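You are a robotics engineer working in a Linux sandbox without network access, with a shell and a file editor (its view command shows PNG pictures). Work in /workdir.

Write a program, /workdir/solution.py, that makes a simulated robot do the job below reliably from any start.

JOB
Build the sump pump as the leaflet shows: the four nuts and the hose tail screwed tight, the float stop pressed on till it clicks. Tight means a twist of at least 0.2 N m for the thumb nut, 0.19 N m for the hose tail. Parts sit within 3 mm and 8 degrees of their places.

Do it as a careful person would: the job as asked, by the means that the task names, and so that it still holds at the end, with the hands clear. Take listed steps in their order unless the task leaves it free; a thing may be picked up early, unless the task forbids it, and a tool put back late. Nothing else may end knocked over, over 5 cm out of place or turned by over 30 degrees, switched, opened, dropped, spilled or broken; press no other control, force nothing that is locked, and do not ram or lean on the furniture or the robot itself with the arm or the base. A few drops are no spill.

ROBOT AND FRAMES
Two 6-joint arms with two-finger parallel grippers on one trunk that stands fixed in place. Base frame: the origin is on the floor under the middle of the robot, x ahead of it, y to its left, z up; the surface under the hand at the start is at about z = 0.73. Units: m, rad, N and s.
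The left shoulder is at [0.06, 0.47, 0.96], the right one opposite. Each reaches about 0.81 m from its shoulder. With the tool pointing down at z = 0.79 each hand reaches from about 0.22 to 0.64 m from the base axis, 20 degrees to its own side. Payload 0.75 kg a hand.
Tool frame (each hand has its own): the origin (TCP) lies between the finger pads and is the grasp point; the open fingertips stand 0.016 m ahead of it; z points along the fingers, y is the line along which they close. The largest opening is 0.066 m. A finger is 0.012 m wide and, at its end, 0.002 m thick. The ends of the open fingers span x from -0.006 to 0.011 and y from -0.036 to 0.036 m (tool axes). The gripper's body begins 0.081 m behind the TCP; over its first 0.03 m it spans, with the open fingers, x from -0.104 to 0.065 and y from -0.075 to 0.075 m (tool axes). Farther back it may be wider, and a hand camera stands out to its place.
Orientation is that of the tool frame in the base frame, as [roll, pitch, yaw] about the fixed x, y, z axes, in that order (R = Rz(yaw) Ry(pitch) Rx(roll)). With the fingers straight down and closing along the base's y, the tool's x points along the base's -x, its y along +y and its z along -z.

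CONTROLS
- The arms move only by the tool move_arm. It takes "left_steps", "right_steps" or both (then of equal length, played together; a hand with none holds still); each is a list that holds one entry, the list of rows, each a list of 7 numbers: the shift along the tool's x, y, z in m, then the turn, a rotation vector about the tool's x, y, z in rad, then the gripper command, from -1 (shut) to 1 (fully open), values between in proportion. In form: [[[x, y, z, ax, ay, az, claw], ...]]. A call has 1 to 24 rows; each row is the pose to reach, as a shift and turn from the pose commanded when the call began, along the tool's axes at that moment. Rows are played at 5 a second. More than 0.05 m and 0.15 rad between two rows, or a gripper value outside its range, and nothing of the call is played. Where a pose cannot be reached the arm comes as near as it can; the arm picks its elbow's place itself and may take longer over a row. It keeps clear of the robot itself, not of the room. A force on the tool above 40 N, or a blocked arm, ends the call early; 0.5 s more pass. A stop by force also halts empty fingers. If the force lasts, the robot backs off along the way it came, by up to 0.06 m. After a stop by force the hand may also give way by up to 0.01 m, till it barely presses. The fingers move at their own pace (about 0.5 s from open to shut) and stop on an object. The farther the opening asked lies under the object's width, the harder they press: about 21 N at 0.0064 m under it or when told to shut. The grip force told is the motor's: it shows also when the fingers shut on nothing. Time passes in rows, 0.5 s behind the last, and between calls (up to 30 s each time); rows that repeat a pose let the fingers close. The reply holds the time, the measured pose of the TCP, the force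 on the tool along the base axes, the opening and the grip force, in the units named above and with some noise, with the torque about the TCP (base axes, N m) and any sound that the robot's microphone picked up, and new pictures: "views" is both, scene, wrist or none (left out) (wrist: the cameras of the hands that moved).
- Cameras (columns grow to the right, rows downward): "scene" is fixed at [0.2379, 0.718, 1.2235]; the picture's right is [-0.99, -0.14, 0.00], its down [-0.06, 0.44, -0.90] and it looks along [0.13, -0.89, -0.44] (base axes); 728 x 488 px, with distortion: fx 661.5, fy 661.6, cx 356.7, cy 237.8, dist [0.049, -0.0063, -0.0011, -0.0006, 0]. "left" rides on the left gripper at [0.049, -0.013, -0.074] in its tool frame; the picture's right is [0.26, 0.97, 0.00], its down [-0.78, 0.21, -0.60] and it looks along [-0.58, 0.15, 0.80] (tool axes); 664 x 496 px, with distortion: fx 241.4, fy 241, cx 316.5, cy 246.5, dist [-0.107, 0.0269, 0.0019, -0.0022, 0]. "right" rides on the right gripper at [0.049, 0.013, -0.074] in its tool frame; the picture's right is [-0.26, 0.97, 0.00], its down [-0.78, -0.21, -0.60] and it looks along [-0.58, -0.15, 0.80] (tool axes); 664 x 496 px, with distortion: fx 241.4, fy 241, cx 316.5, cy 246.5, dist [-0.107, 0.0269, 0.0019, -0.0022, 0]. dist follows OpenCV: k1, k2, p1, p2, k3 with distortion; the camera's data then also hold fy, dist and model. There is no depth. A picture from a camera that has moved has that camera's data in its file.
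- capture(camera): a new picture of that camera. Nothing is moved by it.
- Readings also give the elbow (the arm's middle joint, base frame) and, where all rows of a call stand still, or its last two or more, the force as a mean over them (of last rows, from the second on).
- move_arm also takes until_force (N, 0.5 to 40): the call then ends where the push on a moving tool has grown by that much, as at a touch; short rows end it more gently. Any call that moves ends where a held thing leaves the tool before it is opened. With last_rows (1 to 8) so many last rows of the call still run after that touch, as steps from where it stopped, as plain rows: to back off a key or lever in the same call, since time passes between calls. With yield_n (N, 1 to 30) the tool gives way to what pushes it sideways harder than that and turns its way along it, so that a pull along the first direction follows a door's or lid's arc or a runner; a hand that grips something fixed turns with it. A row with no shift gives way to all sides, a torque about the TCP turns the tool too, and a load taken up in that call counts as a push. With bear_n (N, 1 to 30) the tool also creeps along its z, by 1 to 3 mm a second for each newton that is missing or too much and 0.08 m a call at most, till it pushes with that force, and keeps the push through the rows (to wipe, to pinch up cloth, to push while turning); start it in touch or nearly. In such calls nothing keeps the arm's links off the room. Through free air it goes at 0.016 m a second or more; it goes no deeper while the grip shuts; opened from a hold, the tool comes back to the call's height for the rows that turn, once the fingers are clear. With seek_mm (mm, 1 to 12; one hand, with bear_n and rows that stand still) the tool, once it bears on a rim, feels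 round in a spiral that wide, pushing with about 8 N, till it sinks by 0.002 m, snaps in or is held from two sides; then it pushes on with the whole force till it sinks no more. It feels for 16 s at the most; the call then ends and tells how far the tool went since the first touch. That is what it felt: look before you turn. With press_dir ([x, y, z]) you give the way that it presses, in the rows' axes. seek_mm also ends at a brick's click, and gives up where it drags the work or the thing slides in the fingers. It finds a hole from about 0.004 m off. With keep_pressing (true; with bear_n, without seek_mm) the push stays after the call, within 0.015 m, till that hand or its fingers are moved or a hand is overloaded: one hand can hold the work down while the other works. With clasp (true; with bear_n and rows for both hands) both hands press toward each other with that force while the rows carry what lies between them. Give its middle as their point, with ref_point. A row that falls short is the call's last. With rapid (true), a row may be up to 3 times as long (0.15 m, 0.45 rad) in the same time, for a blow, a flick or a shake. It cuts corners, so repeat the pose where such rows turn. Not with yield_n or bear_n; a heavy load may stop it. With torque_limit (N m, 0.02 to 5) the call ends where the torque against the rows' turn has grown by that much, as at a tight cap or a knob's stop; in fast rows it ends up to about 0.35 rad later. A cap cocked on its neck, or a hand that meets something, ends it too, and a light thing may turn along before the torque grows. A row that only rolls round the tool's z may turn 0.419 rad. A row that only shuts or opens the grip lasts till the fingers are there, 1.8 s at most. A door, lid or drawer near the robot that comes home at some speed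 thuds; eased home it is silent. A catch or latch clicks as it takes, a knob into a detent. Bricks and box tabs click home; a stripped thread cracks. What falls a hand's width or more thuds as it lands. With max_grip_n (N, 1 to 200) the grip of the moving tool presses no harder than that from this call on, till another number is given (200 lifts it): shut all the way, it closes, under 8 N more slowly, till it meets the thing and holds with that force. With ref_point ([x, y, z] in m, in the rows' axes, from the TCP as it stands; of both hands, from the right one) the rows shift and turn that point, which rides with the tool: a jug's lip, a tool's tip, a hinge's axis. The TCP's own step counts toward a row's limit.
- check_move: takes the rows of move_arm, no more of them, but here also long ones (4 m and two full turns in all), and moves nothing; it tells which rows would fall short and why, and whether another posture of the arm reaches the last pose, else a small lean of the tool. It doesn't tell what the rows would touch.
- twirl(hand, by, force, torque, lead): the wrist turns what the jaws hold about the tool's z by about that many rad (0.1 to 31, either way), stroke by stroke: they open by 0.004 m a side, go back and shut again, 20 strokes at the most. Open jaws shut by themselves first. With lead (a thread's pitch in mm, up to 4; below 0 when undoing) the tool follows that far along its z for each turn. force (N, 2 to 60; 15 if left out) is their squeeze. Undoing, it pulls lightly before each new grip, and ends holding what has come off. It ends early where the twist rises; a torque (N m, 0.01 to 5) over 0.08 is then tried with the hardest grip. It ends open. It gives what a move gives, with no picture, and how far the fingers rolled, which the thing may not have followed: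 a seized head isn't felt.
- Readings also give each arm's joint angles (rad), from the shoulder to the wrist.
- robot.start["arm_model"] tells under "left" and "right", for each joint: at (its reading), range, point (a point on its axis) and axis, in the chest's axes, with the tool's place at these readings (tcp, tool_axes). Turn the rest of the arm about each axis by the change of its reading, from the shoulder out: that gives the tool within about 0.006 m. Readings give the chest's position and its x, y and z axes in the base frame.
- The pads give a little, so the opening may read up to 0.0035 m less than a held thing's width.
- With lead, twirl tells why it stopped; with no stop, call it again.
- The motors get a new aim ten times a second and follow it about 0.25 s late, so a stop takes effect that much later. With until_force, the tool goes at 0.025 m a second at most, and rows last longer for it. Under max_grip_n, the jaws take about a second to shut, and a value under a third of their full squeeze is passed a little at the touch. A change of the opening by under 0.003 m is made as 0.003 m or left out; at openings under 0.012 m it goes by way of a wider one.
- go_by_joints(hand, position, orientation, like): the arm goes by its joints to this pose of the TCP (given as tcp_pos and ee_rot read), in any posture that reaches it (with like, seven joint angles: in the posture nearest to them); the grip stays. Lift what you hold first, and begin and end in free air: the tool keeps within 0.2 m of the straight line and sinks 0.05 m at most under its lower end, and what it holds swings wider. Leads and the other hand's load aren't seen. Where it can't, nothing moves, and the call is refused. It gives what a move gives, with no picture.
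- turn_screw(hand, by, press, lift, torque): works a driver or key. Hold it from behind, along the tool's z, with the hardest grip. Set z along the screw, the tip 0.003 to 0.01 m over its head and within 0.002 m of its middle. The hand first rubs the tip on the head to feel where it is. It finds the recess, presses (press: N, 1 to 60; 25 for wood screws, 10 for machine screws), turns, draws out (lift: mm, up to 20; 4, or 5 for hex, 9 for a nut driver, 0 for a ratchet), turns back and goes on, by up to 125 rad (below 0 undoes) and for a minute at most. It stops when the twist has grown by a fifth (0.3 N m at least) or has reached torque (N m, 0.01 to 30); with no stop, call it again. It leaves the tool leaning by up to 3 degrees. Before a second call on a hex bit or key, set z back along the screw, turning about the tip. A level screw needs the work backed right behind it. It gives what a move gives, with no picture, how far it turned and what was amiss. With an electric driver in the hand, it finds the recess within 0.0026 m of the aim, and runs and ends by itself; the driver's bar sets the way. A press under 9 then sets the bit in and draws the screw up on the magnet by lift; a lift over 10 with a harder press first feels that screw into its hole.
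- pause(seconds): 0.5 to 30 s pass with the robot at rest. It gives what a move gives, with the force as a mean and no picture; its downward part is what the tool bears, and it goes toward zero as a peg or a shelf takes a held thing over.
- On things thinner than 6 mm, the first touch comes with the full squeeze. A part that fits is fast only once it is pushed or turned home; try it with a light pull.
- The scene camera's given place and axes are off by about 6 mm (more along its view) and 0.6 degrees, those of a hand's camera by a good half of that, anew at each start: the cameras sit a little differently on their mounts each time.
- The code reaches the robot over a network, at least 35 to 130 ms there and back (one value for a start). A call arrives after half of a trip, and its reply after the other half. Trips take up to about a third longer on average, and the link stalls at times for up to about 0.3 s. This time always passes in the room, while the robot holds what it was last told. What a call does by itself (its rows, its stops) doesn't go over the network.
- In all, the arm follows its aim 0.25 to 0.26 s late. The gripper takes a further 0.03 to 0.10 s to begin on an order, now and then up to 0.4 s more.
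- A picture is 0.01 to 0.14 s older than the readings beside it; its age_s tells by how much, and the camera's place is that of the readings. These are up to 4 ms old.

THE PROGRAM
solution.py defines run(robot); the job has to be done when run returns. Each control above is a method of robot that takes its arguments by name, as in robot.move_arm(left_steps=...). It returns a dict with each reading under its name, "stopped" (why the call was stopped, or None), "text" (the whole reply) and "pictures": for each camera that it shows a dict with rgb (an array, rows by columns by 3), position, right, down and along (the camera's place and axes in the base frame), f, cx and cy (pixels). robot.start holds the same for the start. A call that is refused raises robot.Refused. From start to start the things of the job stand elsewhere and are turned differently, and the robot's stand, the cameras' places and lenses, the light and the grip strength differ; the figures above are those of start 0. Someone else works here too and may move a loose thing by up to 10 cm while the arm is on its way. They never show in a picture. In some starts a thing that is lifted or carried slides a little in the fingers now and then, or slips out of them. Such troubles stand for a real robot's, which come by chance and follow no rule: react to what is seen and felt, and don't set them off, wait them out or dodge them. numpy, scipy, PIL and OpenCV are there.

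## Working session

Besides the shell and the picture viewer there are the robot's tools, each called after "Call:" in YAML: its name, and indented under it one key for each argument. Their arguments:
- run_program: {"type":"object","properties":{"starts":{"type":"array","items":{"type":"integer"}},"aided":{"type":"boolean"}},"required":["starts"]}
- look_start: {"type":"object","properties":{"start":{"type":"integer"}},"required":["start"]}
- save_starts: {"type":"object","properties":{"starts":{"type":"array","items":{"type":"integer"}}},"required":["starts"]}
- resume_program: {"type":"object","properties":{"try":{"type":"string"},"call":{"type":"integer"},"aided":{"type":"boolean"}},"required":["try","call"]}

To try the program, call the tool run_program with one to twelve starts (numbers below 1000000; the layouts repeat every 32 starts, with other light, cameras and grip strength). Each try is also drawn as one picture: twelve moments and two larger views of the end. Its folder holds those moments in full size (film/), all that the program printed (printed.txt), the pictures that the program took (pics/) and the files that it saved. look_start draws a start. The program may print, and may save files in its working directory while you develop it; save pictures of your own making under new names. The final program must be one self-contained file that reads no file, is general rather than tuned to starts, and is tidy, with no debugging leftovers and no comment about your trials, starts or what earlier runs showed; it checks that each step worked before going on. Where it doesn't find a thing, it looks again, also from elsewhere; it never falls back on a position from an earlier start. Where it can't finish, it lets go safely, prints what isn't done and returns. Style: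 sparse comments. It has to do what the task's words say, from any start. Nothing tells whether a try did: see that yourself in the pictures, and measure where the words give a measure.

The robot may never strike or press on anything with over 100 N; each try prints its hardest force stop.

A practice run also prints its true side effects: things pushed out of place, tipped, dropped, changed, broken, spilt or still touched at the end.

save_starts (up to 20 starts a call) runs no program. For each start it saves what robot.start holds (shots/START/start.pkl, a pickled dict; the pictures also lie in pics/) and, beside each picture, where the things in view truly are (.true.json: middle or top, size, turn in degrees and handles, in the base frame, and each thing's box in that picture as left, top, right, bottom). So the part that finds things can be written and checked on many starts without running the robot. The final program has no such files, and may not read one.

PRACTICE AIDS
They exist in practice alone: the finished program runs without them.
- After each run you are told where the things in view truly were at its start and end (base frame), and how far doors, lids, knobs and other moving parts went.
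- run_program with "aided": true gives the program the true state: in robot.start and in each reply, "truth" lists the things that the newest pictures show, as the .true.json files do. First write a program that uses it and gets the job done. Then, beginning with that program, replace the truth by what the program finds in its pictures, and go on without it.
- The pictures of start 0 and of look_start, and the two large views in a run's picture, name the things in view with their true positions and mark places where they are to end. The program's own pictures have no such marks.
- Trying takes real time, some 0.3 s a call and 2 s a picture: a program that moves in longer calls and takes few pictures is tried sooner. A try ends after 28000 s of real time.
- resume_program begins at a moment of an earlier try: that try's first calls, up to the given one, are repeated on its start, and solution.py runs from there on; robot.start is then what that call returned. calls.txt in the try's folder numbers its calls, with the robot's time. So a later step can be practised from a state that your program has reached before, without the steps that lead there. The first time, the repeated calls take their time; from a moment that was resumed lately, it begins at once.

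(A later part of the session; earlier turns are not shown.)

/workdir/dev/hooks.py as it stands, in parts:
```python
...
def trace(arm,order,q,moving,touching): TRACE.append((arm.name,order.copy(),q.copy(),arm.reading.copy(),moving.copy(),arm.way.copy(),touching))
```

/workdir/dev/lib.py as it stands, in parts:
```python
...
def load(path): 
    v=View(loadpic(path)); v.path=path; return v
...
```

```bash
cd /workdir; cat src/j_handling.py; cat dev/hooks.py dev/put1.py dev/collect3.py dev/seed0.py dev/offline.py dev/lib.py dev/xarm.py
```

```text
# ---------------------------------------------------------------- taking and setting down

SPINS = np.arange(0, 360, 15) * DEG


def spun(T, a):
    return T @ pose(rot(Z * a))


def lifted(T, height):
    return shift(Z * height) @ T


class Handler(Bench):
    """Takes parts and sets them down."""

    def stance(self, arm, part, T, held, width, rise, things):
        """The best tool pose for a part at a pose, with its cost and the opening; None if there is none."""
        options = []
        for spin in SPINS if part.kind.round else [0]:
            tool = spun(T, spin) @ inv(held)
            if tool[2, 2] > -0.1:
                continue
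            q, above = reach(arm.shoulder, tool), reach(arm.shoulder, lifted(tool, rise))
            if q is not None and above is not None:
                strain = 2 * max(0, 0.75 - min(q[2], above[2])) + 0.15 * abs(q[3]) + 0.4 * max(0, abs(q[5]) - 2)
                options.append((strain + abs(tool[2, 1]) + 0.05 * abs(q[5]), tool))
        best = None
        for strain, tool in sorted(options, key=lambda o: o[0]):
            if best and strain >= best[0]:
                break
            for extra, cost in ((0.014, 0), (0.008, 0.3)):
                opening = min(width + extra, OPEN)
                balls = moved(tool, hand_balls(int(opening / MM)))
                away = np.linalg.norm(balls[:, :3] - apply(tool, TIP), axis=1) - opening / 2
                balls[:, 3] += np.clip(0.08 * away, 0, 0.006)
                room = min(clearance(balls + (0, 0, h, 0), things + [(part.kind.shape, T)], 0.006)
                           for h in (0, 0.012, 0.03))
                cost += strain + 250 * max(0, 0.004 - room)
                if room > -0.001 and (best is None or cost < best[0]):
                    best = cost, tool, opening
        return best

    def plan(self, part, T, goal, rise, arms=None):
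        """The best way to move a part from one pose to another in one grasp: cost, arm, pose in the hand, stances."""
        best, things = None, self.things(part)
        for held, width, cost in part.kind.grasps:
            for arm in arms or self.arms:
                if best and cost >= best[0]:
                    return best
                take = self.stance(arm, part, T, held, width, 0.04, things)
                put = take and self.stance(arm, part, goal, held, width, rise, things)
                if put and (best is None or cost + take[0] + put[0] < best[0]):
                    best = cost + take[0] + put[0], arm, held, width, take, put
        return best

    def spots(self, part, R, height=0.0):
        """Free places on the board for a part turned this way."""
        skin = part.kind.shape.skin() @ R.T
        balls = np.c_[skin, np.zeros(len(skin))]
        for x, y in itertools.product(np.arange(-0.12, 0.121, 0.03), np.arange(-0.36, 0.361, 0.03)):
            p = apply(self.board, (x, y, 0)) + Z * height
            if clearance(balls + (*p, 0), self.bodies(part) + [self.leaflet]) > 0.012:
                yield pose(R, p)

    def relay(self, part, goal, rise):
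        """A place to set a part down from which it can be brought to its goal, with the plan to get it there."""
        yaws = [0] if part.kind.round else SPINS[::2]
        spots = [T for yaw in yaws for T in self.spots(part, rot(Z * yaw))]
        best = None
        for T in sorted(spots, key=lambda T: max(norm(T[:3, 3] - arm.shoulder) for arm in self.arms))[:150:3]:
            first = self.plan(part, part.T, T, 0.03)
            second = first and self.plan(part, T, goal, rise)
            if second and (best is None or first[0] + second[0] < best[0]):
                best = first[0] + second[0], T, first
        return best

    def occluders(self, view, part):
        eye, p = view.T[:3, 3], part.middle
        out = []
        for shape, T in self.bodies(part) + [(a.load.kind.shape, a.T @ a.load.held) for a in self.arms
                                             if a.load and a.load is not part]:
            lo, hi = shape.bounds()
            c = apply(T, (lo + hi) / 2)
            u = np.clip((c - eye) @ (p - eye) / norm(p - eye) ** 2, 0, 1)
            if norm(eye + u * (p - eye) - c) < norm(hi - lo) / 2 + 1.3 * part.kind.radius + part.kind.height / 2:
                out.append((shape, T))
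        return out

    def see(self, view, part, T, spread, lean=0.02, height=None):
        """Fit a part near a pose; spread is how far off it may be."""
        kind = part.kind
        sigma = [spread, spread, height or spread, lean, lean, 0.002 if kind.round else lean]
        others = self.occluders(view, part)
        pixels = spread * view.f[0] / norm(apply(T, kind.shape.middle) - view.T[:3, 3])
        spreads = [s for s in (6, 4, 2.5) if s < 1.5 * pixels] + [1.5, 1, 1]
        found = None
        for ring in range(3):
            offsets = [rot(Z * a) @ X * spread * ring for a in np.linspace(0, 2 * np.pi, 6 * ring + 2)[2:]] or [0 * X]
            fits = [fit([view], kind.shape, shift(d) @ T, sigma, spreads, T, others) for d in offsets]
            found = max(fits + [found] * bool(found), key=lambda f: f.score * min(1, f.count / 30))
            if found.score > 0.62 and (ring or pixels < 4 or found.count > 200):
                break
        shot(view, kind, found, others)  #D
        log('  see', kind.name, found.score, int(found.count), gap(T, found.T)[:3] / MM, gap(T, found.T)[3:] / DEG, truly(kind, found.T))  #D
        return found

    def take(self, part, arm, held, width, tool, opening):
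        self.use(arm).travel(lifted(tool, 0.045), self.things(), opening)
        arm.go(lifted(tool, 0.045))
        T = tool @ held
        for height, spread in ((0.02, 0.005), (0, 0.0015)):
            found = self.see(arm.picture(), part, T, spread)
            T = part.T = found.T
            tool = T @ inv(held)
            arm.go(lifted(tool, height), pace=0.006)
            arm.settle(lifted(tool, height), TIP, within=0.0007, tries=3)
        log('at', gap(tool, arm.T)[:3] / MM)  #D
        arm.clasp(0)
        part.held, arm.load = inv(arm.T) @ T, part
        log('grip', arm.width / MM, width / MM, arm.reply[arm.name + '_grip_force'])  #D
        arm.go(lifted(arm.T, 0.03), pace=0.005)
        self.see_load(arm, arm.picture(), 0.0015, 0.06)

    def see_load(self, arm, view, spread=0.001, lean=0.03):
        part = arm.load
        part.T = arm.T @ part.held
        found = self.see(view, part, part.T, spread, lean)
        part.T, part.held = found.T, inv(arm.T) @ found.T
        return found

    def release(self, arm, opening, rise=0.045):
        part = arm.load
        part.T = arm.T @ part.held
        arm.clasp(opening)
        part.held = arm.load = None
        arm.go(lifted(arm.T, rise), pace=0.008)

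    def lower(self, arm, goal, floor, stride, force=0.0045):
        """Lower the load along the goal's axis to a height over the goal; False if it is held up on the way."""
        tool, axis = goal @ inv(arm.load.held), goal[:3, 2]
        aim = arm.height(goal)
        while aim > floor:
            aim = max(aim - stride, floor)
            arm.go(shift(axis * aim) @ tool, pace=0.002, touching=True)
            log('  lower', aim / MM, gap(goal, arm.T @ arm.load.held)[:3] / MM, arm.reply[arm.name + '_wrist_force'])  #D
            if arm.height(goal) > aim + force:
                return False
        return arm.height(goal) < floor + 0.003

    def wiggle(self, arm, goal, radius, press=0.0035):
        """Circle with the load while it presses lightly; True if it sinks."""
        before, poses = arm.height(goal), []
        for k in range(24):
            r = radius * min((k + 1) / 12, (23 - k) / 3, 1)
            poses.append(goal @ shift((r * np.cos(0.8 * k), r * np.sin(0.8 * k), before - press)) @ inv(arm.load.held))
        arm.follow(poses, touching=True)
        log('  wiggle', radius / MM, gap(goal, arm.T @ arm.load.held)[:3] / MM, arm.reply[arm.name + '_wrist_force'])  #D
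        return arm.height(goal) < before - 0.0015
import time as _time
_LOG=[None]; _T0=_time.time()
def log(*a):
    if _LOG[0] is None: _LOG[0]=open('log.txt','w')
    r=_ROBOT[0]
    f=lambda x: (np.array2string(x,precision=1,suppress_small=True,max_line_width=300,separator=',').replace(' ','') if isinstance(x,np.ndarray) else f'{x:.2f}' if isinstance(x,float) else str(x))
    print(f'[{r.calls if r else 0}]',*map(f,a),file=_LOG[0],flush=True)
_ROBOT=[None]
def note(arm,reply):
    ex=[l for l in reply['text'].split('\n') if not l.startswith(('left_','right_','chest','t:','left joints','right joints','left:','right:')) and l.strip()]
    if ex or reply['stopped']: log('   !!',arm.name,reply['stopped'],ex)
def devrobot(robot):
    r=Rec(robot); _ROBOT[0]=r; return r
_SH=[0]
def shot(view,kind,found,others=()):
    if _ROBOT[0] is None: return
    os.makedirs('fits',exist_ok=True); _SH[0]+=1
    try: Image.fromarray(overlay(view,[(kind.shape,found.T)],s=330,pad=25,others=others,gain=1.5)).save(f"fits/{_ROBOT[0].calls:04d}_{_SH[0]:03d}_{kind.name.split()[-1]}.jpg",quality=88)
    except Exception as e: log('shot failed',e)
KINDS={k.name:k for k in list(globals().values()) if isinstance(k,Kind)}
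class _P(pickle.Pickler):
    def persistent_id(s,o):
        if isinstance(o,Kind): return 'K'+o.name
        if isinstance(o,Rec): return 'robot'
        if isinstance(o,View): return 'view'
        if isinstance(o,type) and o.__name__ in globals() and globals()[o.__name__] is o and o.__module__ not in('builtins',) and not o.__module__.startswith(('numpy','scipy')): return 'C'+o.__name__
def checkpoint(b,tag):
    r=_ROBOT[0]; log('checkpoint',tag,'call',r.calls)
    st={k:v for k,v in b.__dict__.items()}
    with open(f'ck_{tag}.pkl','wb') as f: _P(f).dump((r.calls,st))
def restore(cls,robot,path):
    r=devrobot(robot)
    class U(pickle.Unpickler):
        def persistent_load(s,p): return r if p=='robot' else None if p=='view' else KINDS[p[1:]] if p[0]=='K' else globals()[p[1:]]
    r.calls,st=U(open(path,'rb')).load(); b=cls.__new__(cls); b.__dict__.update(st); return b

def truly(kind,T):
    r=_ROBOT[0]
    if r is None or not r.truth: return ''
    lo,hi=kind.shape.bounds(); m=apply(T,(lo+hi)/2); c=[t for t in r.truth if t['name']==kind.name]
    if not c: return ''
    t=min(c,key=lambda t:norm(m-t['centre'])); d=(m-t['centre'])*1e3
    return f"| err {d[0]:.1f},{d[1]:.1f},{d[2]:.1f} tilt {angle(T[:3,2],Z)/DEG:.1f}/{t['tilt']}"
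TRACE=[]
def trace(arm,order,q,moving,touching): TRACE.append((arm.name,order.copy(),q.copy(),arm.reading.copy(),moving.copy(),arm.way.copy(),touching))
exec(open('/workdir/dev/xarm.py').read()); exec(open('/workdir/dev/seed0.py').read())
def fetch(b,part,base,home,clear):
    goal=base.T@home; pl=b.plan(part,part.T,goal,clear+.015)
    if pl is None:
        t=time.time(); c,T,(cost,arm,held,width,take,put)=b.relay(part,goal,clear+.015)
        log('relay',c,T[:3,3]*1e3,cost,arm.name,angle(held[:3,2],-Z)/DEG,take[0],put[0],time.time()-t)
        b.take(part,arm,held,width,*take[1:]); T=put[1]@held
        arm.travel(lifted(T,.03)@inv(part.held),b.things()); b.see_load(arm,arm.picture()); arm.settle(lifted(T,.008)@inv(part.held),within=.001); b.lower(arm,T,-.008,.004); b.release(arm,put[2])
        part.T=b.see(arm.picture(),part,part.T,.003).T
        pl=b.plan(part,part.T,goal,clear+.015)
    cost,arm,held,width,take,put=pl
    log('plan',part.kind.name,cost,arm.name,angle(held[:3,2],-Z)/DEG,take[0],put[0])
    b.take(part,arm,held,width,*take[1:])
    return arm,inv(base.T)@put[1]@held,put[2]
def move_foot(b,T):
    D=T@inv(b.foot.T)
    for p in b.parts:
        if p.fitted: p.T=D@p.T
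def look_base(b,v,base,sp):
    f=b.see(v,b.foot,b.foot.T,sp)
    if f.score>.5 and f.count>60: move_foot(b,f.T)
    if base.kind is SHAFT:
        f=max((fit([v],SHAFT.shape,b.foot.T@shift(Z*.004)@pose(rot(d)),[.0004,.0004,.0005,.05,.05,.002],(3,2,1,1),b.foot.T@shift(Z*.004),b.occluders(v,base)) for d in [0*X]+[rot(Z*a)@X*.04 for a in SPINS[::4]]),key=lambda f:f.score)
        log('  shaft',f.score,f.count,gap(b.foot.T,f.T)[3:]/DEG); shot(v,SHAFT,f,b.occluders(v,base))
        if f.count>20: base.T=f.T
    elif base is not b.foot: base.T=b.see(v,base,base.T,.001).T
def put(b,part,base,home,entry,clear=None,release=True,peek=0,floor=-.005):
    clear=clear or entry
    arm,home,opening=fetch(b,part,base,home,clear)
    tool=base.T@shift(Z*(clear+.015))@home@inv(part.held)
    arm.travel(shift(-unit(tool[:3,0]*(1,1,0))*peek)@tool,b.things())
    for h,sp in((clear+.008,.004),(entry+.004,.001)):
        v=arm.picture(); b.see_load(arm,v); look_base(b,v,base,sp)
        arm.settle(base.T@shift(Z*h)@home@inv(part.held),part.held[:3,3],tries=2)
    arm.settle(base.T@shift(Z*(entry+.002))@home@inv(part.held),part.held[:3,3],tries=3); goal=base.T@home
    log('  start',gap(goal,arm.T@part.held)[:3]/MM,gap(goal,arm.T@part.held)[3:]/DEG)
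    for r in (.0015,.003,.003,None):
        ok=b.lower(arm,goal,max(entry-.01,floor),.003) and b.lower(arm,goal,floor,.006)
        if arm.height(goal)<.002 or r is None: break
        b.wiggle(arm,goal,r)
    left=arm.height(goal); v=arm.picture(); b.see_load(arm,v)
    if not release or left>.004: checkpoint(b,'held'); assert not release; return arm
    arm.go(arm.T,touching=True); b.release(arm,opening); part.fitted=True
    v=arm.picture(); look_base(b,v,b.foot,.001); part.T=b.see(v,part,part.T,.002).T
    log('RESULT',part.kind.name,left/MM,(inv(b.foot.T)@part.T)[:3,3]/MM,angle(part.T[:3,2],Z)/DEG)
    checkpoint(b,part.kind.name.split()[-1])
def fitted(b,k): return [p for p in b.parts if p.kind is k and p.fitted][0]
exec(open('/workdir/dev/xarm.py').read())
def run(robot):
    robot=devrobot(robot); b=Handler(robot); t0=time.time(); c0=time.process_time()
    truth={}; pic=Arm.picture; V=[]
    def picture(arm):
        v=pic(arm); V.append(v)
        for t in robot.truth or []: truth[t['name'],tuple(t['centre'])]=t
        return v
    Arm.picture=picture
    b.calibrate(); n=len(V); log('calibrated',time.time()-t0,time.process_time()-c0,b.arms[0].reply['t']); views=b.survey(); log('surveyed',time.time()-t0,time.process_time()-c0,b.arms[0].reply['t'])
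    for v in V: refresh(v)
    pickle.dump(dict(things=list(truth.values()),foot=b.foot.T,views=[packview(v) for v in views],early=[packview(v) for v in V[:n]]),open('data.pkl','wb')); checkpoint(b,'survey')
    rng=np.random.default_rng()
    for arm in b.arms:
        while True:
            T=pose(rot(Z*rng.uniform(-1,1))@rot(Y*rng.choice([0,0,-.3]))@DOWN,(rng.uniform(.35,.5),rng.uniform(-.15,.15)+np.sign(arm.shoulder[1])*.15,.9))
            if reach(arm.shoulder,T) is not None and reach(arm.shoulder,lifted(T,.03)) is not None: break
        b.use(arm).travel(lifted(T,.03),b.things()); TRACE.append('descent')
        for k in range(1,11):
            arm.go(lifted(T,.03-.003*k),pace=.002); log('  d',arm.name,(arm.T-lifted(T,.03-.003*k))[:3,3]/MM)
    pickle.dump(TRACE,open('trace.pkl','wb'))
def seed(b):
    things=pickle.load(open('/workdir/runs/017_start0/data.pkl','rb'))['things']
    things+=[dict(name='thumb nut',centre=[.504,-.325,.749]),dict(name='thumb nut',centre=[.585,-.257,.749])]
    for t in things:
        k=KINDS['float stop' if t['name']=='stop' else t['name']]
        if k is FOOT: continue
        R=rot(Z*t.get('yaw',0)*DEG); p=np.array([*t['centre'][:2],t.get('foot_top_z',[BOARD])[0]])
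        if k is CASING: p-=R@[.025,0,0]
        b.parts.append(Part(k,pose(R,p)))
        if k is SHAFT: b.fixtures.append((Shape().tube(10.7,0,11.3,4.4),shift(p)))
    b.unknown=[]
def get(b,k): return [p for p in b.parts if p.kind is k and not p.fitted][0]
exec(open('/workdir/dev/put1.py').read())
def log(*a):
    f=lambda x: (np.array2string(x,precision=1,suppress_small=True,max_line_width=300,separator=',').replace(' ','') if isinstance(x,np.ndarray) else f'{x:.2f}' if isinstance(x,float) else str(x))
    print(*map(f,a))
def thaw(path,cls=None):
    class U(pickle.Unpickler):
        def persistent_load(s,p): return None if p in('robot','view') else KINDS[p[1:]] if p[0]=='K' else globals()[p[1:]]
    _,st=U(open(path,'rb')).load(); cls=cls or Handler; b=cls.__new__(cls); b.__dict__.update(st); return b
def tilt(h): return round(np.arctan2(-h[0,2],-h[2,2])/DEG)
import glob,json,pickle,sys,os,time
from PIL import Image,ImageDraw
for _f in sorted(glob.glob('/workdir/src/*.py')): exec(compile(open(_f).read(),_f,'exec'))
sys.path.insert(0,'/workdir/dev')
from mont import mont,zoom
np.set_printoptions(precision=2,suppress=True,linewidth=200)
def loadpic(path):
    p=json.load(open(path.replace('.png','.json'))); p['rgb']=np.array(Image.open(path).convert('RGB')); return p
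def load(path): 
    v=View(loadpic(path)); v.path=path; return v
def overlay(view,items,box=None,s=3,gain=1.3,pad=12,others=()):
    E=[Edges(view,sh,T,4,others) for sh,T in items]
    if box is None:
        uv=np.concatenate([e.uv for e in E]+[view.project(items[0][1][:3,3])[None]]); box=(*np.maximum(uv.min(0)-pad,0).astype(int),*np.minimum(uv.max(0)+pad,view.size).astype(int))
    box=tuple(int(b) for b in box)
    if s is None or s>20: s=max(1,int((s or 400)/max(box[2]-box[0],box[3]-box[1])))
    im=zoom(view.rgb,box,s,None,gain,step=1000); d=ImageDraw.Draw(im)
    for e in E:
        for (u,v),q,w in zip((e.uv+.5-box[:2])*s,e.support(),e.weight):
            if w>0.05: d.rectangle([u-.5,v-.5,u+.5,v+.5],fill=(0,255,0) if q>.4 else (255,0,255))
    return np.array(im)
def refine(make,g,obs,free,sigma,iters=8,spreads=None,gs=2.,verbose=True,tie=None):
    """obs: list of [view,T]; g dict of geometry"""
    g0=dict(g); g=dict(g)
    for it in range(iters):
        s=(spreads or [2,1.5,1.2,1,1,.8,.8,.8,.8,.8,.8,.8])[it]
        sh=make(**g); var=[make(**{**g,k:g[k]+1e-4}) for k in free]
        n=len(free)+6*len(obs); H=np.zeros((n,n)); b=np.zeros(n); sc=[]
        for i,(v,T) in enumerate(obs):
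            e=Edges(v,sh,T,int(2.5*s+2)); C=inv(v.T)@T; eye=inv(C)[:3,3]; sp=3.0*norm(eye-sh.middle)/v.f[0]
            J=np.zeros((len(e.P),n))
            for j,u in enumerate(var):
                P=u.outline(eye,sp)[0]
                if len(P)==len(sh.outline(eye,sp)[0]): J[:,j]=((P[e.index]-e.P)*e.J[:,:3]).sum(1)/1e-4
            o=len(free)+6*i; J[:,o:o+6]=e.J
            d,sure=e.match(np.zeros(len(e.P)),s); w=e.weight*sure
            H+=J.T@(J*w[:,None]); b+=J.T@(w*d); H[o:o+6,o:o+6]+=np.diag(np.asarray(sigma)**-2.); sc.append(e.weight@e.support()/e.weight.sum())
        if tie is not None:
            m=len(obs); G=np.concatenate([gap(obs[0][1],T) for v,T in obs]); W=np.kron(np.eye(m)-1/m,np.diag(np.asarray(tie)**-2.)); o=len(free); H[o:,o:]+=W; b[o:]-=W@G
        for j,k in enumerate(free): H[j,j]+=gs**-2; b[j]-=(g[k]-g0[k])*gs**-2
        x=np.linalg.solve(H,b)
        for j,k in enumerate(free): g[k]+=x[j]
        for i,o in enumerate(obs): o[1]=o[1]@step(x[len(free)+6*i:][:6])
    if verbose:
        sd=np.sqrt(np.diag(np.linalg.inv(H))); print(', '.join(f'{k}={g[k]:.2f}({sd[j]:.2f})' for j,k in enumerate(free))); print('scores',np.array(sc))
    return g
def dark_fingers(v):
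    m=np.ones(v.rgb.shape[:2],np.uint8)
    poly=[[(0,345),(241,217),(255,236),(225,430),(200,496),(0,496)],[(386,180),(664,204),(664,496),(500,496),(495,420),(387,208)],[(0,470),(664,455),(664,496),(0,496)]]
    if 'left' in v.path: poly=[[(0,215),(241,187),(240,218),(135,450),(130,496),(0,496)],[(391,240),(401,226),(664,352),(664,496),(440,496),(420,430)],[(0,455),(664,470),(664,496),(0,496)]]
    for p in poly: cv2.fillPoly(m,[np.array(p)],0)
    v.free=cv2.erode(m,np.ones((7,7),np.uint8)); return v
exec(open('/workdir/dev/lib.py').read())
from rec import *
SH={'left':np.array([.06,.47,.96]),'right':np.array([.06,-.47,.96])}
def readT(r,n): return pose(Rotation.from_euler('xyz',r[n+'_ee_rot']).as_matrix(),r[n+'_tcp_pos'])
def readq(r,n):
    q=np.array(r[n+'_joint angles'])[[0,1,3,4,5,6]]
    return q*([-1,1,1,-1,1,-1] if n=='left' else 1)
def okq(q): return q is not None and (q>LOW+.03).all() and (q<HIGH-.03).all() and q[2]>.4 and q[4]>.25
class XArm:
    def __init__(s,robot,n): s.r=robot; s.n=n; s.sh=SH[n]; s.last=robot.start; s.T=readT(s.last,n); s.g=1.
    def sync(s,T):
        s.r.tag=(s.n,T); s.last=s.r.go_by_joints(hand=s.n,position=T[:3,3].tolist(),orientation=Rotation.from_matrix(T[:3,:3]).as_euler('xyz').tolist()); s.T=T
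    def rows(s,P,g=None,**kw):
        s.g=s.g if g is None else g
        s.r.tag=(s.n,P[-1])
        s.last=s.r.move_arm(**{s.n+'_steps':[[[*gap(s.T,T).tolist(),s.g] for T in P]]},**kw); s.T=P[-1]
        ex=[l for l in s.last['text'].split('\n') if not l.startswith(('left_','right_','chest','t:','left joints','right joints'))]
        if ex: print('   !!',ex)
    def go(s,T,g=None,hold=0,st=.04,n=1,**kw):
        x=gap(s.T,T); n=max(n,int(np.ceil(max(norm(x[:3])/st,norm(x[3:])/.14))))
        P=[s.T@step(x*k/n) for k in range(1,n+1)]+[T]*hold
        while len(P)>24: s.rows(P[:20]); P=P[20:]
        s.rows(P,g,**kw)
    def show(s,tag=''):
        l=s.last; M=readT(l,s.n)
        print(tag,'t',l['t'],'err',((M-s.T)[:3,3]*1e3).round(1),'dq',((solve(s.sh,M)-solve(s.sh,s.T))*1e3).round(1),'F',l[s.n+'_wrist_force'],'M',l[s.n+'_moment'],'w',l[s.n+'_grip_width'],l[s.n+'_grip_force'])
exec(open('/workdir/dev/hooks.py').read())
class FakeRobot:
    def __init__(s,start): s.start=start
def startviews(s):
    d=pickle.load(open(f'/workdir/shots/{s}/start.pkl','rb')); out=[]
    for n in SH:
        R=FakeRobot(d); R.capture=lambda camera:d; a=Arm(R,n); v=a.picture(); a.find_fingers(v); out.append(a.picture())
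    return out
def packview(v):
    return dict(n=v.arm.name,number=v.number,T=v.T,reading=v.reading,width=v.width,mount=v.arm.mount,offsets=v.arm.offsets.copy())
def unpack(run,p):
    files=sorted(glob.glob(run+f"/pics/*_{p['n']}.png"),key=lambda a:int(a.split('/')[-1].split('_')[0]))
    path=files[p['number']]; v=View(loadpic(path),p['T']); v.path=path; v.width=p['width']; v.tool=p['T']@inv(p['mount'])
    v.free=finger_depth(v,v.tool,v.width); return v
def mosaic(views,z=.745,pitch=.001):
    xs=np.arange(.75,.18,-pitch); ys=np.arange(.48,-.72,-pitch); P=np.stack([*np.meshgrid(xs,ys,indexing='ij'),np.full((len(xs),len(ys)),z)],-1)
    out=np.zeros(P.shape[:2]+(3,),np.uint8); best=np.full(P.shape[:2],9.); cnt=np.zeros(P.shape[:2])
    for v in views:
        uv=v.project(P).astype(np.float32); d=np.linalg.norm(P-v.T[:3,3],axis=-1); ok=v.shows(uv,10)&(apply(inv(v.T),P)[...,2]>0.03); c=d*d/(v.T[2,3]-z); m=ok&(c<best); best[m]=c[m]; out[m]=cv2.remap(v.rgb,uv,None,1)[m]; cnt+=ok&(c<.45)
    return out,best,cnt
```

```bash
cd /workdir; export OMP_NUM_THREADS=1 OPENBLAS_NUM_THREADS=1; for s in 1 4 5 8 11 13 14 15; do echo "start $s"; grep '  d ' runs/037_start$s/log.txt | awk '{printf "%s ", $NF; if (NR%10==0) print ""}'; done; cat dev/rec.py dev/mont.py tools_truth.py
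```

```text
start 1
[0.4,0.4,-0.5] [0.3,0.3,0.3] [0.1,0.2,-0.3] [-0.3,-0.9,-0.3] [-0.4,-1.1,-1.6] [-0.2,0.3,-0.3] [0.4,0.3,-0.4] [-0.2,-0.1,-0.7] [0.8,1.1,-0.3] [-0.5,-0.3,-0.7] 
[-0.9,-1.1,-0.2] [-0.8,0.5,-0.7] [-0.1,-1.,1.6] [-0.,0.5,-0.5] [1.1,0.8,0.1] [0.4,0.2,0.2] [0.1,0.1,0.3] [0.5,-0.5,0.6] [0.1,-0.2,-0.4] [-0.4,0.2,-0.5] 
start 4
[-0.1,1.4,-0.7] [-0.4,-0.8,-0.8] [-0.1,0.2,-0.2] [-0.1,0.2,-0.4] [-0.2,0.1,-0.5] [0.6,0.7,-0.9] [-0.5,0.4,0.1] [-0.1,0.7,-0.6] [-0.4,-0.4,-0.5] [-0.6,-0.2,0.7] 
[0.2,0.4,1.3] [0.,0.7,0.6] [0.,0.9,0.4] [0.1,0.6,-0.2] [0.3,0.5,0.2] [0.4,0.2,-0.1] [0.3,0.,-0.3] [0.2,0.3,-0.1] [0.6,0.,-0.8] [0.6,0.,-0.3] 
start 5
[-1.6,0.7,0.6] [0.2,-0.6,-1.4] [0.4,-1.,-1.1] [-0.2,-0.7,-1.9] [-1.,-0.4,-3.1] [-0.9,0.3,-2.5] [-0.9,0.3,0.] [-0.2,0.8,1.3] [-0.1,0.,0.4] [1.,-0.3,0.4] 
[0.2,0.2,0.1] [0.6,0.1,-0.2] [0.6,0.7,-0.1] [-0.,0.1,0.4] [-0.7,0.,-0.1] [0.5,0.7,-0.3] [0.3,0.5,-1.] [-0.7,0.7,-0.7] [-0.1,0.7,-0.3] [0.2,0.5,-0.1] 
start 8
[0.3,-0.6,-0.9] [0.4,-0.4,0.6] [0.2,-0.3,-0.9] [0.8,0.1,0.4] [0.,-0.4,-0.5] [0.3,-0.9,-1.8] [0.4,-0.7,0.4] [0.,-0.4,-0.8] [0.5,0.4,0.3] [0.,0.,0.4] 
[-0.,-0.5,0.6] [-0.2,-0.2,-2.9] [-0.2,-0.6,-1.2] [-0.1,-0.9,1.3] [-0.4,-0.5,1.2] [-0.3,0.4,-0.3] [0.1,-0.1,0.1] [0.1,-0.2,0.7] [-0.6,0.4,-0.4] [-0.7,0.3,-1.2] 
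start 11
[-0.2,1.9,-2.9] [-1.1,0.5,-5.5] [-0.9,0.8,-3.3] [-0.9,0.7,-0.2] [-1.1,0.1,-1.9] [-0.6,-0.6,-3.7] [-0.3,-0.5,0.6] [-0.4,-0.3,-0.7] [0.2,0.1,1.6] [0.4,0.3,1.1] 
[-0.1,-0.5,0.2] [0.,-0.6,-0.] [0.5,-1.,0.4] [-0.5,-0.3,1.1] [-1.1,0.6,0.4] [-0.8,0.4,-0.6] [-0.4,0.2,0.1] [-0.1,0.5,0.3] [0.6,1.5,0.3] [-0.3,0.3,-1.2] 
start 13
[-1.2,-0.1,-0.9] [-1.2,-0.4,-0.3] [0.2,-0.3,-0.4] [0.4,-0.4,-0.9] [0.3,-0.5,-0.6] [-0.5,-0.4,-0.2] [-0.2,-0.9,-0.6] [1.,0.,0.9] [0.1,-0.7,-0.] [0.3,0.3,1.] 
[-1.,0.1,-1.6] [-0.9,0.1,1.4] [-0.,-1.2,0.9] [0.1,-0.3,-3.] [-0.9,0.5,-0.5] [-0.3,-0.8,0.3] [-0.3,-0.9,1.4] [0.4,-0.1,-2.7] [0.8,0.8,-1.7] [-0.8,0.6,-0.4] 
start 14
[1.2,-1.8,-4.3] [1.3,-1.9,-1.3] [-0.1,-1.2,-3.3] [-0.3,-0.7,-1.1] [0.1,-1.7,-2.5] [0.3,1.5,-0.4] [0.1,0.2,-0.3] [0.2,0.2,1.1] [-0.8,-0.9,-2.5] [0.7,-0.3,0.3] 
[-1.3,-0.2,-2.] [-0.3,-1.,0.4] [-0.5,0.1,-1.] [-1.8,0.6,-0.7] [-0.6,0.7,-0.8] [0.4,-1.1,0.6] [-0.7,-0.3,0.5] [-0.3,-0.5,1.1] [-0.7,0.2,0.4] [-0.3,0.4,0.1] 
start 15
[0.,-0.4,-4.4] [-0.5,-1.,-3.2] [-0.4,-1.,-0.2] [0.7,-0.2,-0.8] [-0.1,-0.3,-1.5] [0.2,-0.1,1.4] [0.1,-0.5,-0.5] [0.1,0.1,-0.9] [-0.1,0.2,0.1] [0.1,-0.9,-0.4] 
[0.,0.9,-0.8] [-0.1,1.3,-1.3] [-0.,0.5,0.2] [-0.,0.6,-0.7] [0.7,-0.5,1.3] [-0.,-0.2,-0.2] [-0.1,-0.2,-0.5] [-0.,-0.1,-0.4] [-0.1,-0.7,-0.8] [-0.4,-0.,-0.2] 
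import pickle
class Rec:
    """logs all calls; pictures are referenced by their number per camera"""
    def __init__(s,robot):
        s.robot=robot; s.Refused=robot.Refused; s.start=robot.start; s.n={}; s.f=open('log.pkl','wb'); s.calls=0; s.tag=None; s.truth=None; s.put('start',{},robot.start)
    def put(s,name,kw,r):
        d={k:v for k,v in r.items() if k!='pictures'}; d['pics']={}
        for c,p in (r.get('pictures') or {}).items():
            d['pics'][c]=s.n.get(c,0); p['number']=s.n.get(c,0); s.truth=r.get('truth'); s.n[c]=s.n.get(c,0)+1
        pickle.dump((name,kw,d,s.tag),s.f); s.f.flush()
    def __getattr__(s,name):
        def f(**kw):
            r=getattr(s.robot,name)(**kw); s.calls+=1; s.put(name,kw,r); return r
        return f
def readlog(d):
    import glob
    L=[]; f=open(d+'/log.pkl','rb'); files={c:sorted(glob.glob(d+f'/pics/*_{c}.png'),key=lambda a:int(a.split('/')[-1].split('_')[0])) for c in('left','right','scene')}
    while True:
        try: L.append(pickle.load(f))
        except EOFError: break
        L[-1][2]['files']={c:files[c][k] for c,k in L[-1][2]['pics'].items() if k<len(files[c])}
    return L
import sys
from PIL import Image, ImageDraw
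def mont(files,out,cols=3,crop=None,scale=1,gain=1.):
    ims=[Image.open(f).convert('RGB') if isinstance(f,str) else Image.fromarray(f) for f in files]
    if crop: ims=[i.crop(crop) for i in ims]
    if scale!=1: ims=[i.resize((int(i.width*scale),int(i.height*scale)),Image.LANCZOS) for i in ims]
    if gain!=1: ims=[i.point(lambda v:255*(v/255)**(1/gain)) for i in ims]
    w=max(i.width for i in ims);h=max(i.height for i in ims)
    m=Image.new('RGB',(w*cols,h*((len(ims)+cols-1)//cols)))
    for k,i in enumerate(ims):
        if isinstance(files[k],str): ImageDraw.Draw(i).text((3,3),files[k].split('/')[-1],fill=(0,255,255))
        m.paste(i,((k%cols)*w,(k//cols)*h))
    m.save(out)
def zoom(f,box,s,out,gain=1.3,step=10):
    i=(Image.open(f).convert('RGB') if isinstance(f,str) else Image.fromarray(f)).crop(box); i=i.resize((i.width*s,i.height*s),Image.BICUBIC).point(lambda v:255*(v/255)**(1/gain))
    d=ImageDraw.Draw(i)
    for x in range(-(-box[0]//step)*step,box[2],step):
        X=(x+.5-box[0])*s; d.line([X,0,X,5],fill=(0,255,255)); 
        if x%(2*step)==0: d.text((X+2,4),str(x),fill=(0,255,255))
    for y in range(-(-box[1]//step)*step,box[3],step):
        Y=(y+.5-box[1])*s; d.line([0,Y,5,Y],fill=(0,255,255)); 
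        if y%(2*step)==0: d.text((6,Y-5),str(y),fill=(0,255,255))
    if out: i.save(out)
    return i
import json,glob,sys
def truth(s):
    d={}
    for c in ('scene','right','left'):
        for t in json.load(open(f'shots/{s}/pics/000_{c}.true.json'))['things']:
            d[(t['name'],tuple(t['centre']))]=t
    return list(d.values())
if __name__=='__main__':
  for s in sys.argv[1:]:
    print('--',s)
    for t in truth(s): print('  ',t['name'],t['centre'],t['size'],t['yaw'],t['tilt'],{k:v for k,v in t.items() if k not in('name','centre','size','yaw','tilt','box')})
```

```bash
cd /workdir; export OMP_NUM_THREADS=1 OPENBLAS_NUM_THREADS=1; cat > /tmp/t.py <<'E'
import pickle,numpy as np
np.set_printoptions(precision=1,suppress=True,linewidth=220)
for s in (1,4,5):
    T=pickle.load(open(f'/workdir/runs/037_start{s}/trace.pkl','rb'))
    for i,t in enumerate(T):
        if isinstance(t,str):
            print('--',s,T[i-1][0],'q',T[i-1][2])
            o0=T[i-1][1]; r0=T[i-1][3]; q0=T[i-1][2]
            for u in T[i-1:i+11]:
                if isinstance(u,str): continue
                print((u[1]-o0)*1e3,(u[3]-r0)*1e3,'r-o',(u[3]-u[1])*1e3,'r-q',(u[3]-u[2])*1e3,u[4].astype(int))
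E
python3 /tmp/t.py
```

```text
-- 1 right q [ 0.7  0.5  1.3 -0.   1.3  0.5]
[0. 0. 0. 0. 0. 0.] [0. 0. 0. 0. 0. 0.] r-o [-0.9  9.6 14.9  3.3  0.6  2.8] r-q [ 5.   4.9 -5.7  2.9  3.4  0.1] [1 1 1 1 1 1]
[-10.1 -16.3  24.6  -1.  -14.6   4.4] [ -6.1  -0.2   9.9   0.2 -12.7  -0.7] r-o [ 3.  25.7  0.2  4.5  2.5 -2.3] r-q [-1.1  2.2 -1.9  3.1 -0.6 -0.6] [1 1 1 1 1 0]
[ -5.7  -5.7  31.3  -2.1 -23.    4.4] [ -5.4   0.7  15.7  -1.9 -19.8   0. ] r-o [-0.6 16.  -0.7  3.4  3.7 -1.5] r-q [-0.3  0.6 -2.1  0.9  0.8  0.1] [0 0 1 1 1 0]
[ -5.7   5.7  37.9  -0.1 -31.8   4.4] [ -5.8   2.5  25.1  -0.2 -32.2  -0.5] r-o [-1.1  6.4  2.2  3.1  0.2 -2.1] r-q [-0.8 -0.3  1.5  2.6 -3.  -0.4] [0 1 1 0 1 0]
[ -5.7   8.6  43.1  -2.4 -39.2   4.4] [ -5.9   5.6  30.2  -3.1 -34.8  -0.6] r-o [-1.2  6.6  2.1  2.6  5.  -2.2] r-q [-0.9  0.   0.8 -0.2  2.8 -0.5] [0 1 1 1 1 0]
[ -5.7  11.4  48.4  -0.1 -48.6   4.4] [ -5.4  12.5  33.6  -4.5 -39.9  -0.1] r-o [-0.7 10.6  0.1 -1.1  9.3 -1.6] r-q [-0.4  4.1 -1.4 -1.6  6.2  0. ] [0 1 1 0 1 0]
[ -5.7   4.5  54.3   2.2 -59.2   4.4] [ -5.   12.9  38.9  -1.2 -52.7  -0.4] r-o [-0.3 17.9 -0.6 -0.2  7.1 -2. ] r-q [ 0.   1.5 -1.6  1.7  1.8 -0.3] [0 0 1 1 1 0]
[ -5.7  15.9  60.3  -2.6 -68.2   4.4] [ -5.2  12.8  49.7  -2.9 -70.4  -0.3] r-o [-0.5  6.5  4.4  3.  -1.6 -1.8] r-q [-0.1 -1.5  3.9 -0.  -7.5 -0.2] [0 1 1 1 1 0]
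[ -5.7  19.5  64.2  -0.5 -71.5   4.4] [ -5.1  16.6  54.7  -2.3 -75.3  -0.2] r-o [-0.3  6.7  5.5  1.5 -3.2 -1.8] r-q [-0.  -0.8  3.6  0.6 -4.1 -0.2] [0 1 1 0 0 0]
[ -5.7  23.   68.   -0.5 -82.2   4.4] [ -4.7  22.   55.   -2.4 -84.8  -0.6] r-o [ 0.   8.6  1.9  1.4 -2.  -2.2] r-q [ 0.3  1.4 -1.2  0.5 -5.3 -0.6] [0 1 1 0 1 0]
[ -5.7  25.7  73.5  -0.5 -88.6   4.4] [ -5.   21.6  67.2  -2.4 -92.8  -0.8] r-o [-0.3  5.5  8.7  1.3 -3.7 -2.3] r-q [ 0.  -2.2  6.   0.5 -5.1 -0.7] [0 1 1 0 1 0]
-- 1 left q [-0.6  0.4  1.4 -0.   1.3  0.4]
[0. 0. 0. 0. 0. 0.] [0. 0. 0. 0. 0. 0.] r-o [ 3.   8.8 16.5  0.4  0.8 -4.5] r-q [-2.5  0.5  0.2  3.5  1.8 -1.1] [1 1 1 1 1 1]
[ 10.9   2.6  20.7  -6.3 -12.   -5. ] [  0.6   0.3   9.6  -6.  -14.9   0.9] r-o [-7.4  6.5  5.3  0.7 -2.   1.4] r-q [-1.9 -2.   3.9 -2.6 -4.4 -0.1] [1 1 1 1 1 0]
[ 11.6   6.2  25.1  -0.8 -19.1  -5. ] [  1.5   7.1  10.8  -1.3 -13.9   0.1] r-o [-7.   9.7  2.2 -0.1  6.   0.6] r-q [-0.9  2.  -0.6  2.2  5.2 -0.9] [1 1 1 1 1 0]
[  6.6   0.4  30.9  -5.8 -29.5  -5. ] [  1.    7.4  12.6  -4.4 -23.7  -1. ] r-o [-2.6 15.7 -1.8  1.7  6.6 -0.5] r-q [-1.5 -0.8 -4.4 -0.9  3.9 -2. ] [0 0 1 1 1 0]
[ 11.9  11.5  37.9  -3.4 -39.4   0.4] [  4.3  10.2  25.7  -6.2 -39.3   4.2] r-o [-4.6  7.5  4.3 -2.4  0.9 -0.7] r-q [ 1.9 -0.9  3.2 -2.7 -3.1  3.2] [1 1 1 0 1 1]
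[  1.   15.   42.2  -1.4 -46.8 -10.8] [  4.5  12.6  30.1  -1.9 -49.9  -3.4] r-o [ 6.4  6.4  4.4 -0.1 -2.3  2.9] r-q [ 2.  -1.7  2.3  1.6 -5.2 -4.4] [1 1 1 1 1 1]
[  0.3  18.8  46.7  -5.7 -53.5  -0.1] [  4.4  17.4  32.7  -6.4 -53.5  -1.6] r-o [ 7.1  7.4  2.6 -0.4  0.8 -6.1] r-q [ 2.  -0.1 -0.4 -3.  -0.3 -2.7] [1 1 1 1 1 1]
[ -0.4  22.1  52.   -1.5 -61.8   0.9] [  2.1  23.3  33.2  -1.6 -54.8   3.4] r-o [ 5.5  9.9 -2.3  0.3  7.8 -1.9] r-q [-0.4  2.5 -5.1  1.9  6.8  2.4] [1 1 1 1 1 1]
[  5.2  16.5  58.8  -4.9 -72.6  -9.2] [  1.5  24.1  41.4  -1.6 -70.7  -1.1] r-o [-0.7 16.3 -0.9  3.6  2.7  3.6] r-q [-1.  -0.1 -2.   1.8 -0.7 -2.2] [0 0 1 1 1 1]
[  5.2  28.   64.5  -5.5 -80.8   0.4] [  1.6  26.   52.4  -2.2 -85.   -1.3] r-o [-0.6  6.7  4.4  3.7 -3.4 -6.2] r-q [-0.8 -1.6  4.   1.2 -6.5 -2.4] [0 1 1 1 1 1]
[  5.2  32.1  60.5  -6.  -86.8   1.2] [  1.9  32.4  52.7  -2.1 -84.3  -1.2] r-o [-0.4  9.1  8.7  4.2  3.3 -6.9] r-q [-0.6  1.3 -0.4  1.4  2.5 -2.3] [0 1 0 1 1 1]
-- 4 right q [ 0.9  0.2  1.8 -0.3  0.9  1. ]
[0. 0. 0. 0. 0. 0.] [0. 0. 0. 0. 0. 0.] r-o [-3.   8.4 18.5  0.4 -4.9  5.6] r-q [ 1.9  8.4 -6.9 -1.2 -4.   4.6] [1 1 1 1 0 1]
[ -8.7 -14.7  27.8  -0.6 -11.6   1.5] [-1.4  0.1  7.6  4.2 -3.8 -3.9] r-o [ 4.3 23.2 -1.7  5.2  2.9  0.3] r-q [ 0.6  4.4 -4.5  4.7  1.2 -2.3] [1 1 1 0 1 1]
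[ -4.8  -3.7  34.5  -3.2 -21.1  12.9] [ -2.2  -0.3  20.1  -2.9 -14.4   9.1] r-o [-0.4 11.7  4.1  0.7  1.8  1.8] r-q [-0.3 -0.2  2.9 -0.5 -0.3  7.5] [0 0 1 1 1 1]
[ -4.8   9.   38.5  -4.9 -29.9   7.4] [ -1.5   5.1  21.7  -4.  -22.6   7.3] r-o [0.4 4.4 1.7 1.3 2.4 5.5] r-q [ 0.4  0.9 -0.6  0.3  0.4  2.6] [0 1 1 1 1 1]
[ -4.8  13.1  43.6  -6.9 -39.   12.9] [ -2.   10.1  26.2  -4.2 -31.4   7.8] r-o [-0.2  5.3  1.1  3.2  2.7  0.5] r-q [-0.1  1.5 -0.9  2.1  0.5 -0.1] [0 1 1 1 1 0]
[ -4.8  17.1  48.8  -9.6 -48.1  19.4] [ -1.6  13.9  32.5  -7.8 -41.7   9.4] r-o [ 0.2  5.3  2.2  2.2  1.6 -4.4] r-q [ 0.3  0.9  0.5  0.4 -0.7 -1.7] [0 1 1 1 1 1]
[ -4.8  21.3  53.3 -11.8 -56.8  23.3] [ -1.9  22.5  32.7  -9.9 -48.7  13.9] r-o [-0.1  9.6 -2.2  2.2  3.2 -3.8] r-q [ 0.   4.9 -4.1  0.3  1.1 -0.5] [0 1 1 1 1 1]
[ -4.8  16.6  59.4 -14.  -66.1  26.7] [ -1.9  22.5  39.9  -7.8 -56.7  14.6] r-o [-0.1 14.3 -1.1  6.6  4.5 -6.5] r-q [ 0.   0.3 -1.5  4.5  2.  -3. ] [0 0 1 1 1 1]
[ -4.8  28.9  64.5 -17.7 -75.7  31.1] [ -2.2  30.5  41.9  -9.5 -64.4  14.3] r-o [ -0.3   9.9  -4.2   8.6   6.5 -11.2] r-q [-0.3  3.6 -4.1  4.9  3.3 -6.7] [0 1 1 1 1 1]
[ -4.8  32.5  70.4 -21.6 -85.7  36.9] [ -2.2  30.4  54.3 -16.5 -80.2  19.1] r-o [ -0.3   6.3   2.4   5.5   0.6 -12.2] r-q [-0.2 -1.3  3.9  0.1 -3.7 -5.3] [0 1 1 1 1 1]
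[ -4.8  37.8  62.5 -23.8 -93.3  42.1] [ -2.1  34.6  54.4 -15.1 -81.6  22.5] r-o [ -0.3   5.1  10.4   9.1   6.8 -14.1] r-q [-0.2 -2.1 -0.3  3.7  3.7 -5.3] [0 1 0 1 1 1]
-- 4 left q [-0.8  0.3  1.6  0.   1.2  0. ]
[0. 0. 0. 0. 0. 0.] [0. 0. 0. 0. 0. 0.] r-o [ 7.3  3.8 24.1 -0.6 -3.1 -1.7] r-q [ 1.5 -5.9  9.1 -3.8 -5.   2.9] [1 1 1 1 1 1]
[ -0.5   5.3   2.4   6.4  -7.1 -13.7] [ 0.1  4.2 -0.7  2.3 -6.6  0.1] r-o [ 8.   2.7 21.1 -4.6 -2.7 12.1] r-q [ 1.6 -4.9  2.8 -1.5 -2.8  3. ] [1 1 1 1 1 1]
[ -1.1  10.4  24.1   6.9 -15.  -14.8] [ -1.2   9.4   4.7   5.8 -13.8  -7.4] r-o [ 7.3  2.8  4.7 -1.7 -2.   5.7] r-q [ 0.3 -3.1  2.7  2.  -1.1 -4.5] [1 1 1 1 1 1]
[  3.7  15.   28.6   1.3 -23.4  -0.8] [ -1.   13.4   9.9   5.9 -21.9  -5.5] r-o [ 2.6  2.2  5.5  4.1 -1.7 -6.4] r-q [ 0.5 -2.6  2.5  2.1 -0.4 -2.6] [0 1 1 1 1 1]
[  3.7  19.4  32.9   0.5 -32.1   0.1] [ -1.   18.9  14.1   5.1 -30.8  -4.2] r-o [ 2.6  3.3  5.3  4.1 -1.8 -5.9] r-q [ 0.5 -0.6  1.5  1.3 -0.4 -1.3] [0 1 1 1 1 1]
[  3.7  23.2  37.6   0.  -40.7   0.5] [ -0.9  21.2  20.1   5.1 -41.5  -4.4] r-o [ 2.7  1.7  6.6  4.5 -3.9 -6.6] r-q [ 0.6 -1.9  2.3  1.3 -2.4 -1.4] [0 1 1 1 1 1]
[  3.7  27.6  41.9  -0.4 -48.6   1.1] [ -0.9  27.4  22.4   4.5 -48.   -3.2] r-o [ 2.7  3.6  4.6  4.3 -2.5 -5.9] r-q [ 0.6  0.6 -0.5  0.7 -0.2 -0.3] [0 1 1 1 1 1]
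[  3.7  31.1  47.    2.4 -57.3  -5.6] [ -1.2  31.5  27.3   4.4 -57.1  -3.6] r-o [ 2.4  4.2  4.5  1.4 -3.   0.4] r-q [ 0.3  1.  -0.5  0.6 -0.5 -0.6] [0 1 1 0 1 0]
[  3.7  34.6  52.    2.4 -65.8  -5.6] [ -0.9  34.   33.6   4.5 -66.3  -3.6] r-o [ 2.7  3.1  5.7  1.6 -3.6  0.3] r-q [ 0.6 -0.4  0.9  0.7 -1.  -0.7] [0 1 1 0 1 0]
[  3.7  38.7  56.4   2.4 -74.1  -5.6] [ -0.9  41.   36.1   4.6 -74.4  -3.8] r-o [ 2.7  6.1  3.8  1.7 -3.4  0.2] r-q [ 0.7  2.7 -1.4  0.8 -0.4 -0.9] [0 1 1 0 1 0]
[  3.7  41.7  61.6   2.4 -82.6  -5.6] [ -1.   43.6  40.9   4.9 -83.1  -3. ] r-o [ 2.6  5.7  3.5  1.9 -3.6  1. ] r-q [ 0.5  1.3 -1.2  1.1 -0.5 -0.1] [0 1 1 0 1 0]
-- 5 right q [ 1.   0.5  1.3 -0.2  1.1  1. ]
[0. 0. 0. 0. 0. 0.] [0. 0. 0. 0. 0. 0.] r-o [-0.7  8.5 14.9  2.   0.9  6.7] r-q [ 5.2  3.1 -2.9  0.9  1.5  1.6] [1 1 1 1 1 1]
[ -9.3  -8.1  24.4  -1.3 -12.3   8.9] [-1.8  0.1  5.5 -1.5 -3.8 -0.5] r-o [ 6.8 16.7 -4.1  1.9  9.4 -2.7] r-q [ 3.4  0.6 -3.3  0.4  6.  -1.3] [1 0 1 1 1 0]
[-10.5   4.3  31.3  -2.4 -22.5  18.4] [ -6.7   2.7  18.4  -1.3 -21.4   6.2] r-o [ 3.1  6.9  2.   3.1  2.  -5.5] r-q [-1.5  0.4  3.9  1.5 -3.5  3. ] [1 1 1 1 1 1]
[ -2.1   6.9  35.6  -4.  -29.4  12.9] [ -6.8   6.5  21.   -3.7 -24.5   7.7] r-o [-5.4  8.   0.4  2.3  5.8  1.6] r-q [-1.6  1.4  0.9  0.2  1.5  2.3] [1 1 1 1 1 0]
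[ -1.5   9.3  40.7  -5.1 -38.   15.2] [ -5.7   8.4  31.3  -5.1 -38.7   7.1] r-o [-4.9  7.5  5.5  2.   0.3 -1.4] r-q [-0.5  0.4  5.7 -0.2 -4.6 -0.8] [1 1 1 1 1 0]
[ -5.5  12.1  36.   -3.3 -44.4  24.4] [ -4.7  17.1  29.5  -3.  -37.5  10.8] r-o [ 0.1 13.5  8.5  2.3  7.9 -6.9] r-q [ 0.5  6.2 -1.4  2.9  4.6  0.6] [0 1 0 0 1 1]
[ -5.5  -4.6  49.2  -7.1 -54.   26.6] [ -5.   17.5  37.6  -2.4 -52.   11.2] r-o [-0.2 30.6  3.3  6.8  3.  -8.7] r-q [ 0.2  3.6  1.5  4.6 -1.9 -1.4] [0 1 1 1 1 1]
[ -5.5   6.4  53.8  -9.8 -61.3  29.5] [ -5.   17.3  39.9  -3.  -55.8  14.4] r-o [-0.2 19.3  1.   8.8  6.4 -8.3] r-q [ 0.2  0.2 -1.3  5.1  2.2 -0.5] [0 0 1 1 1 1]
[ -5.5  18.8  59.3 -12.7 -70.   32.1] [ -5.6  17.7  46.2  -4.9 -68.7  15.9] r-o [-0.8  7.4  1.8  9.8  2.3 -9.4] r-q [-0.4 -2.6 -0.   4.3 -2.7 -1.4] [0 1 1 1 1 1]
[ -5.5  23.   64.2 -15.3 -76.9  35. ] [ -5.3  21.9  52.5  -9.9 -75.6  21.8] r-o [-0.5  7.5  3.3  7.5  2.3 -6.5] r-q [-0.1 -1.6  1.5  0.4 -1.8  2. ] [0 1 1 1 1 1]
[ -5.5  26.9  68.4 -16.6 -84.1  29.8] [ -5.7  28.1  52.7 -15.2 -78.6  23.3] r-o [-0.9  9.7 -0.8  3.4  6.5  0.2] r-q [-0.5  1.2 -3.1 -3.7  3.1  1.1] [0 1 1 1 1 0]
-- 5 left q [-0.5  0.4  1.4 -0.   1.3 -0.9]
[0. 0. 0. 0. 0. 0.] [0. 0. 0. 0. 0. 0.] r-o [ 6.1 10.2 14.4 -2.3  2.3  7.8] r-q [ 1.3  2.3 -1.2 -5.2  4.7  2.2] [1 1 1 1 1 1]
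[ -0.5  -5.6  19.7   5.  -14.3  -0.8] [ -0.7   0.6   6.4   5.1 -12.5   0.1] r-o [ 5.8 16.5  1.1 -2.2  4.1  8.7] r-q [ 0.6  0.3 -0.7 -0.1  0.8  2.3] [1 0 1 1 1 1]
[  5.1   4.6  25.8   3.4 -23.2  -1.5] [ -0.6   3.7  12.6   5.2 -23.8  -5.7] r-o [ 0.4  9.3  1.2 -0.6  1.7  3.6] r-q [ 0.8  0.6 -0.4  0.  -1.9 -3.6] [0 1 1 0 1 1]
[  5.1   7.3  31.6   3.4 -31.1   9.1] [ -0.1   4.6  21.3   6.6 -34.8  -3.6] r-o [ 0.9  7.5  4.   0.8 -1.4 -4.8] r-q [ 1.3 -1.4  2.6  1.4 -4.3 -1.4] [0 1 1 0 1 1]
[ -0.7  10.7  36.3   1.8 -38.1   9.6] [ -2.5   8.9  22.7   8.7 -36.5  -4.1] r-o [ 4.2  8.4  0.8  4.6  3.9 -5.9] r-q [-1.2 -0.  -1.5  3.6  2.5 -2. ] [1 1 1 1 1 1]
[ 11.1  13.7  42.3   0.6 -47.5  10.2] [ -1.1  10.2  32.7   2.9 -48.6   0.6] r-o [-6.1  6.7  4.8 -0.   1.2 -1.9] r-q [ 0.2 -1.7  3.  -2.3 -1.1  2.7] [1 1 1 1 1 1]
[  5.4  17.4  46.6   4.8 -55.5  -0.2] [  0.8  15.3  35.5   4.3 -57.1  -4.2] r-o [ 1.6  8.1  3.3 -2.9  0.8  3.8] r-q [ 2.2  0.3  0.5 -0.9 -1.1 -2.1] [0 1 1 1 1 1]
[ -0.3  20.5  51.6   3.3 -63.5   9.6] [ -0.5  19.5  41.7   6.3 -66.5  -1.5] r-o [ 5.9  9.3  4.4  0.7 -0.7 -3.3] r-q [ 0.8  1.4  1.4  1.2 -2.2  0.6] [1 1 1 0 1 1]
[  5.2  23.2  56.3   3.3 -71.1   4.9] [ -0.9  22.9  45.4   5.1 -68.3  -1.5] r-o [ 0.   9.9  3.5 -0.5  5.2  1.4] r-q [ 0.4  1.5  0.  -0.   4.5  0.7] [0 1 1 0 1 0]
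[  5.2  26.   61.3   3.3 -81.    4.9] [ -0.9  23.6  53.6   7.  -83.   -1.8] r-o [-0.   7.7  6.7  1.4  0.4  1.1] r-q [ 0.4 -1.2  3.2  1.9 -1.9  0.4] [0 1 1 0 1 0]
[  5.2  29.8  65.1   1.5 -88.6   4.9] [ -0.9  29.7  53.    6.9 -85.7  -1.7] r-o [-0.  10.   2.3  3.1  5.3  1.2] r-q [ 0.4  1.5 -2.3  1.8  3.7  0.5] [0 1 1 1 1 0]
```

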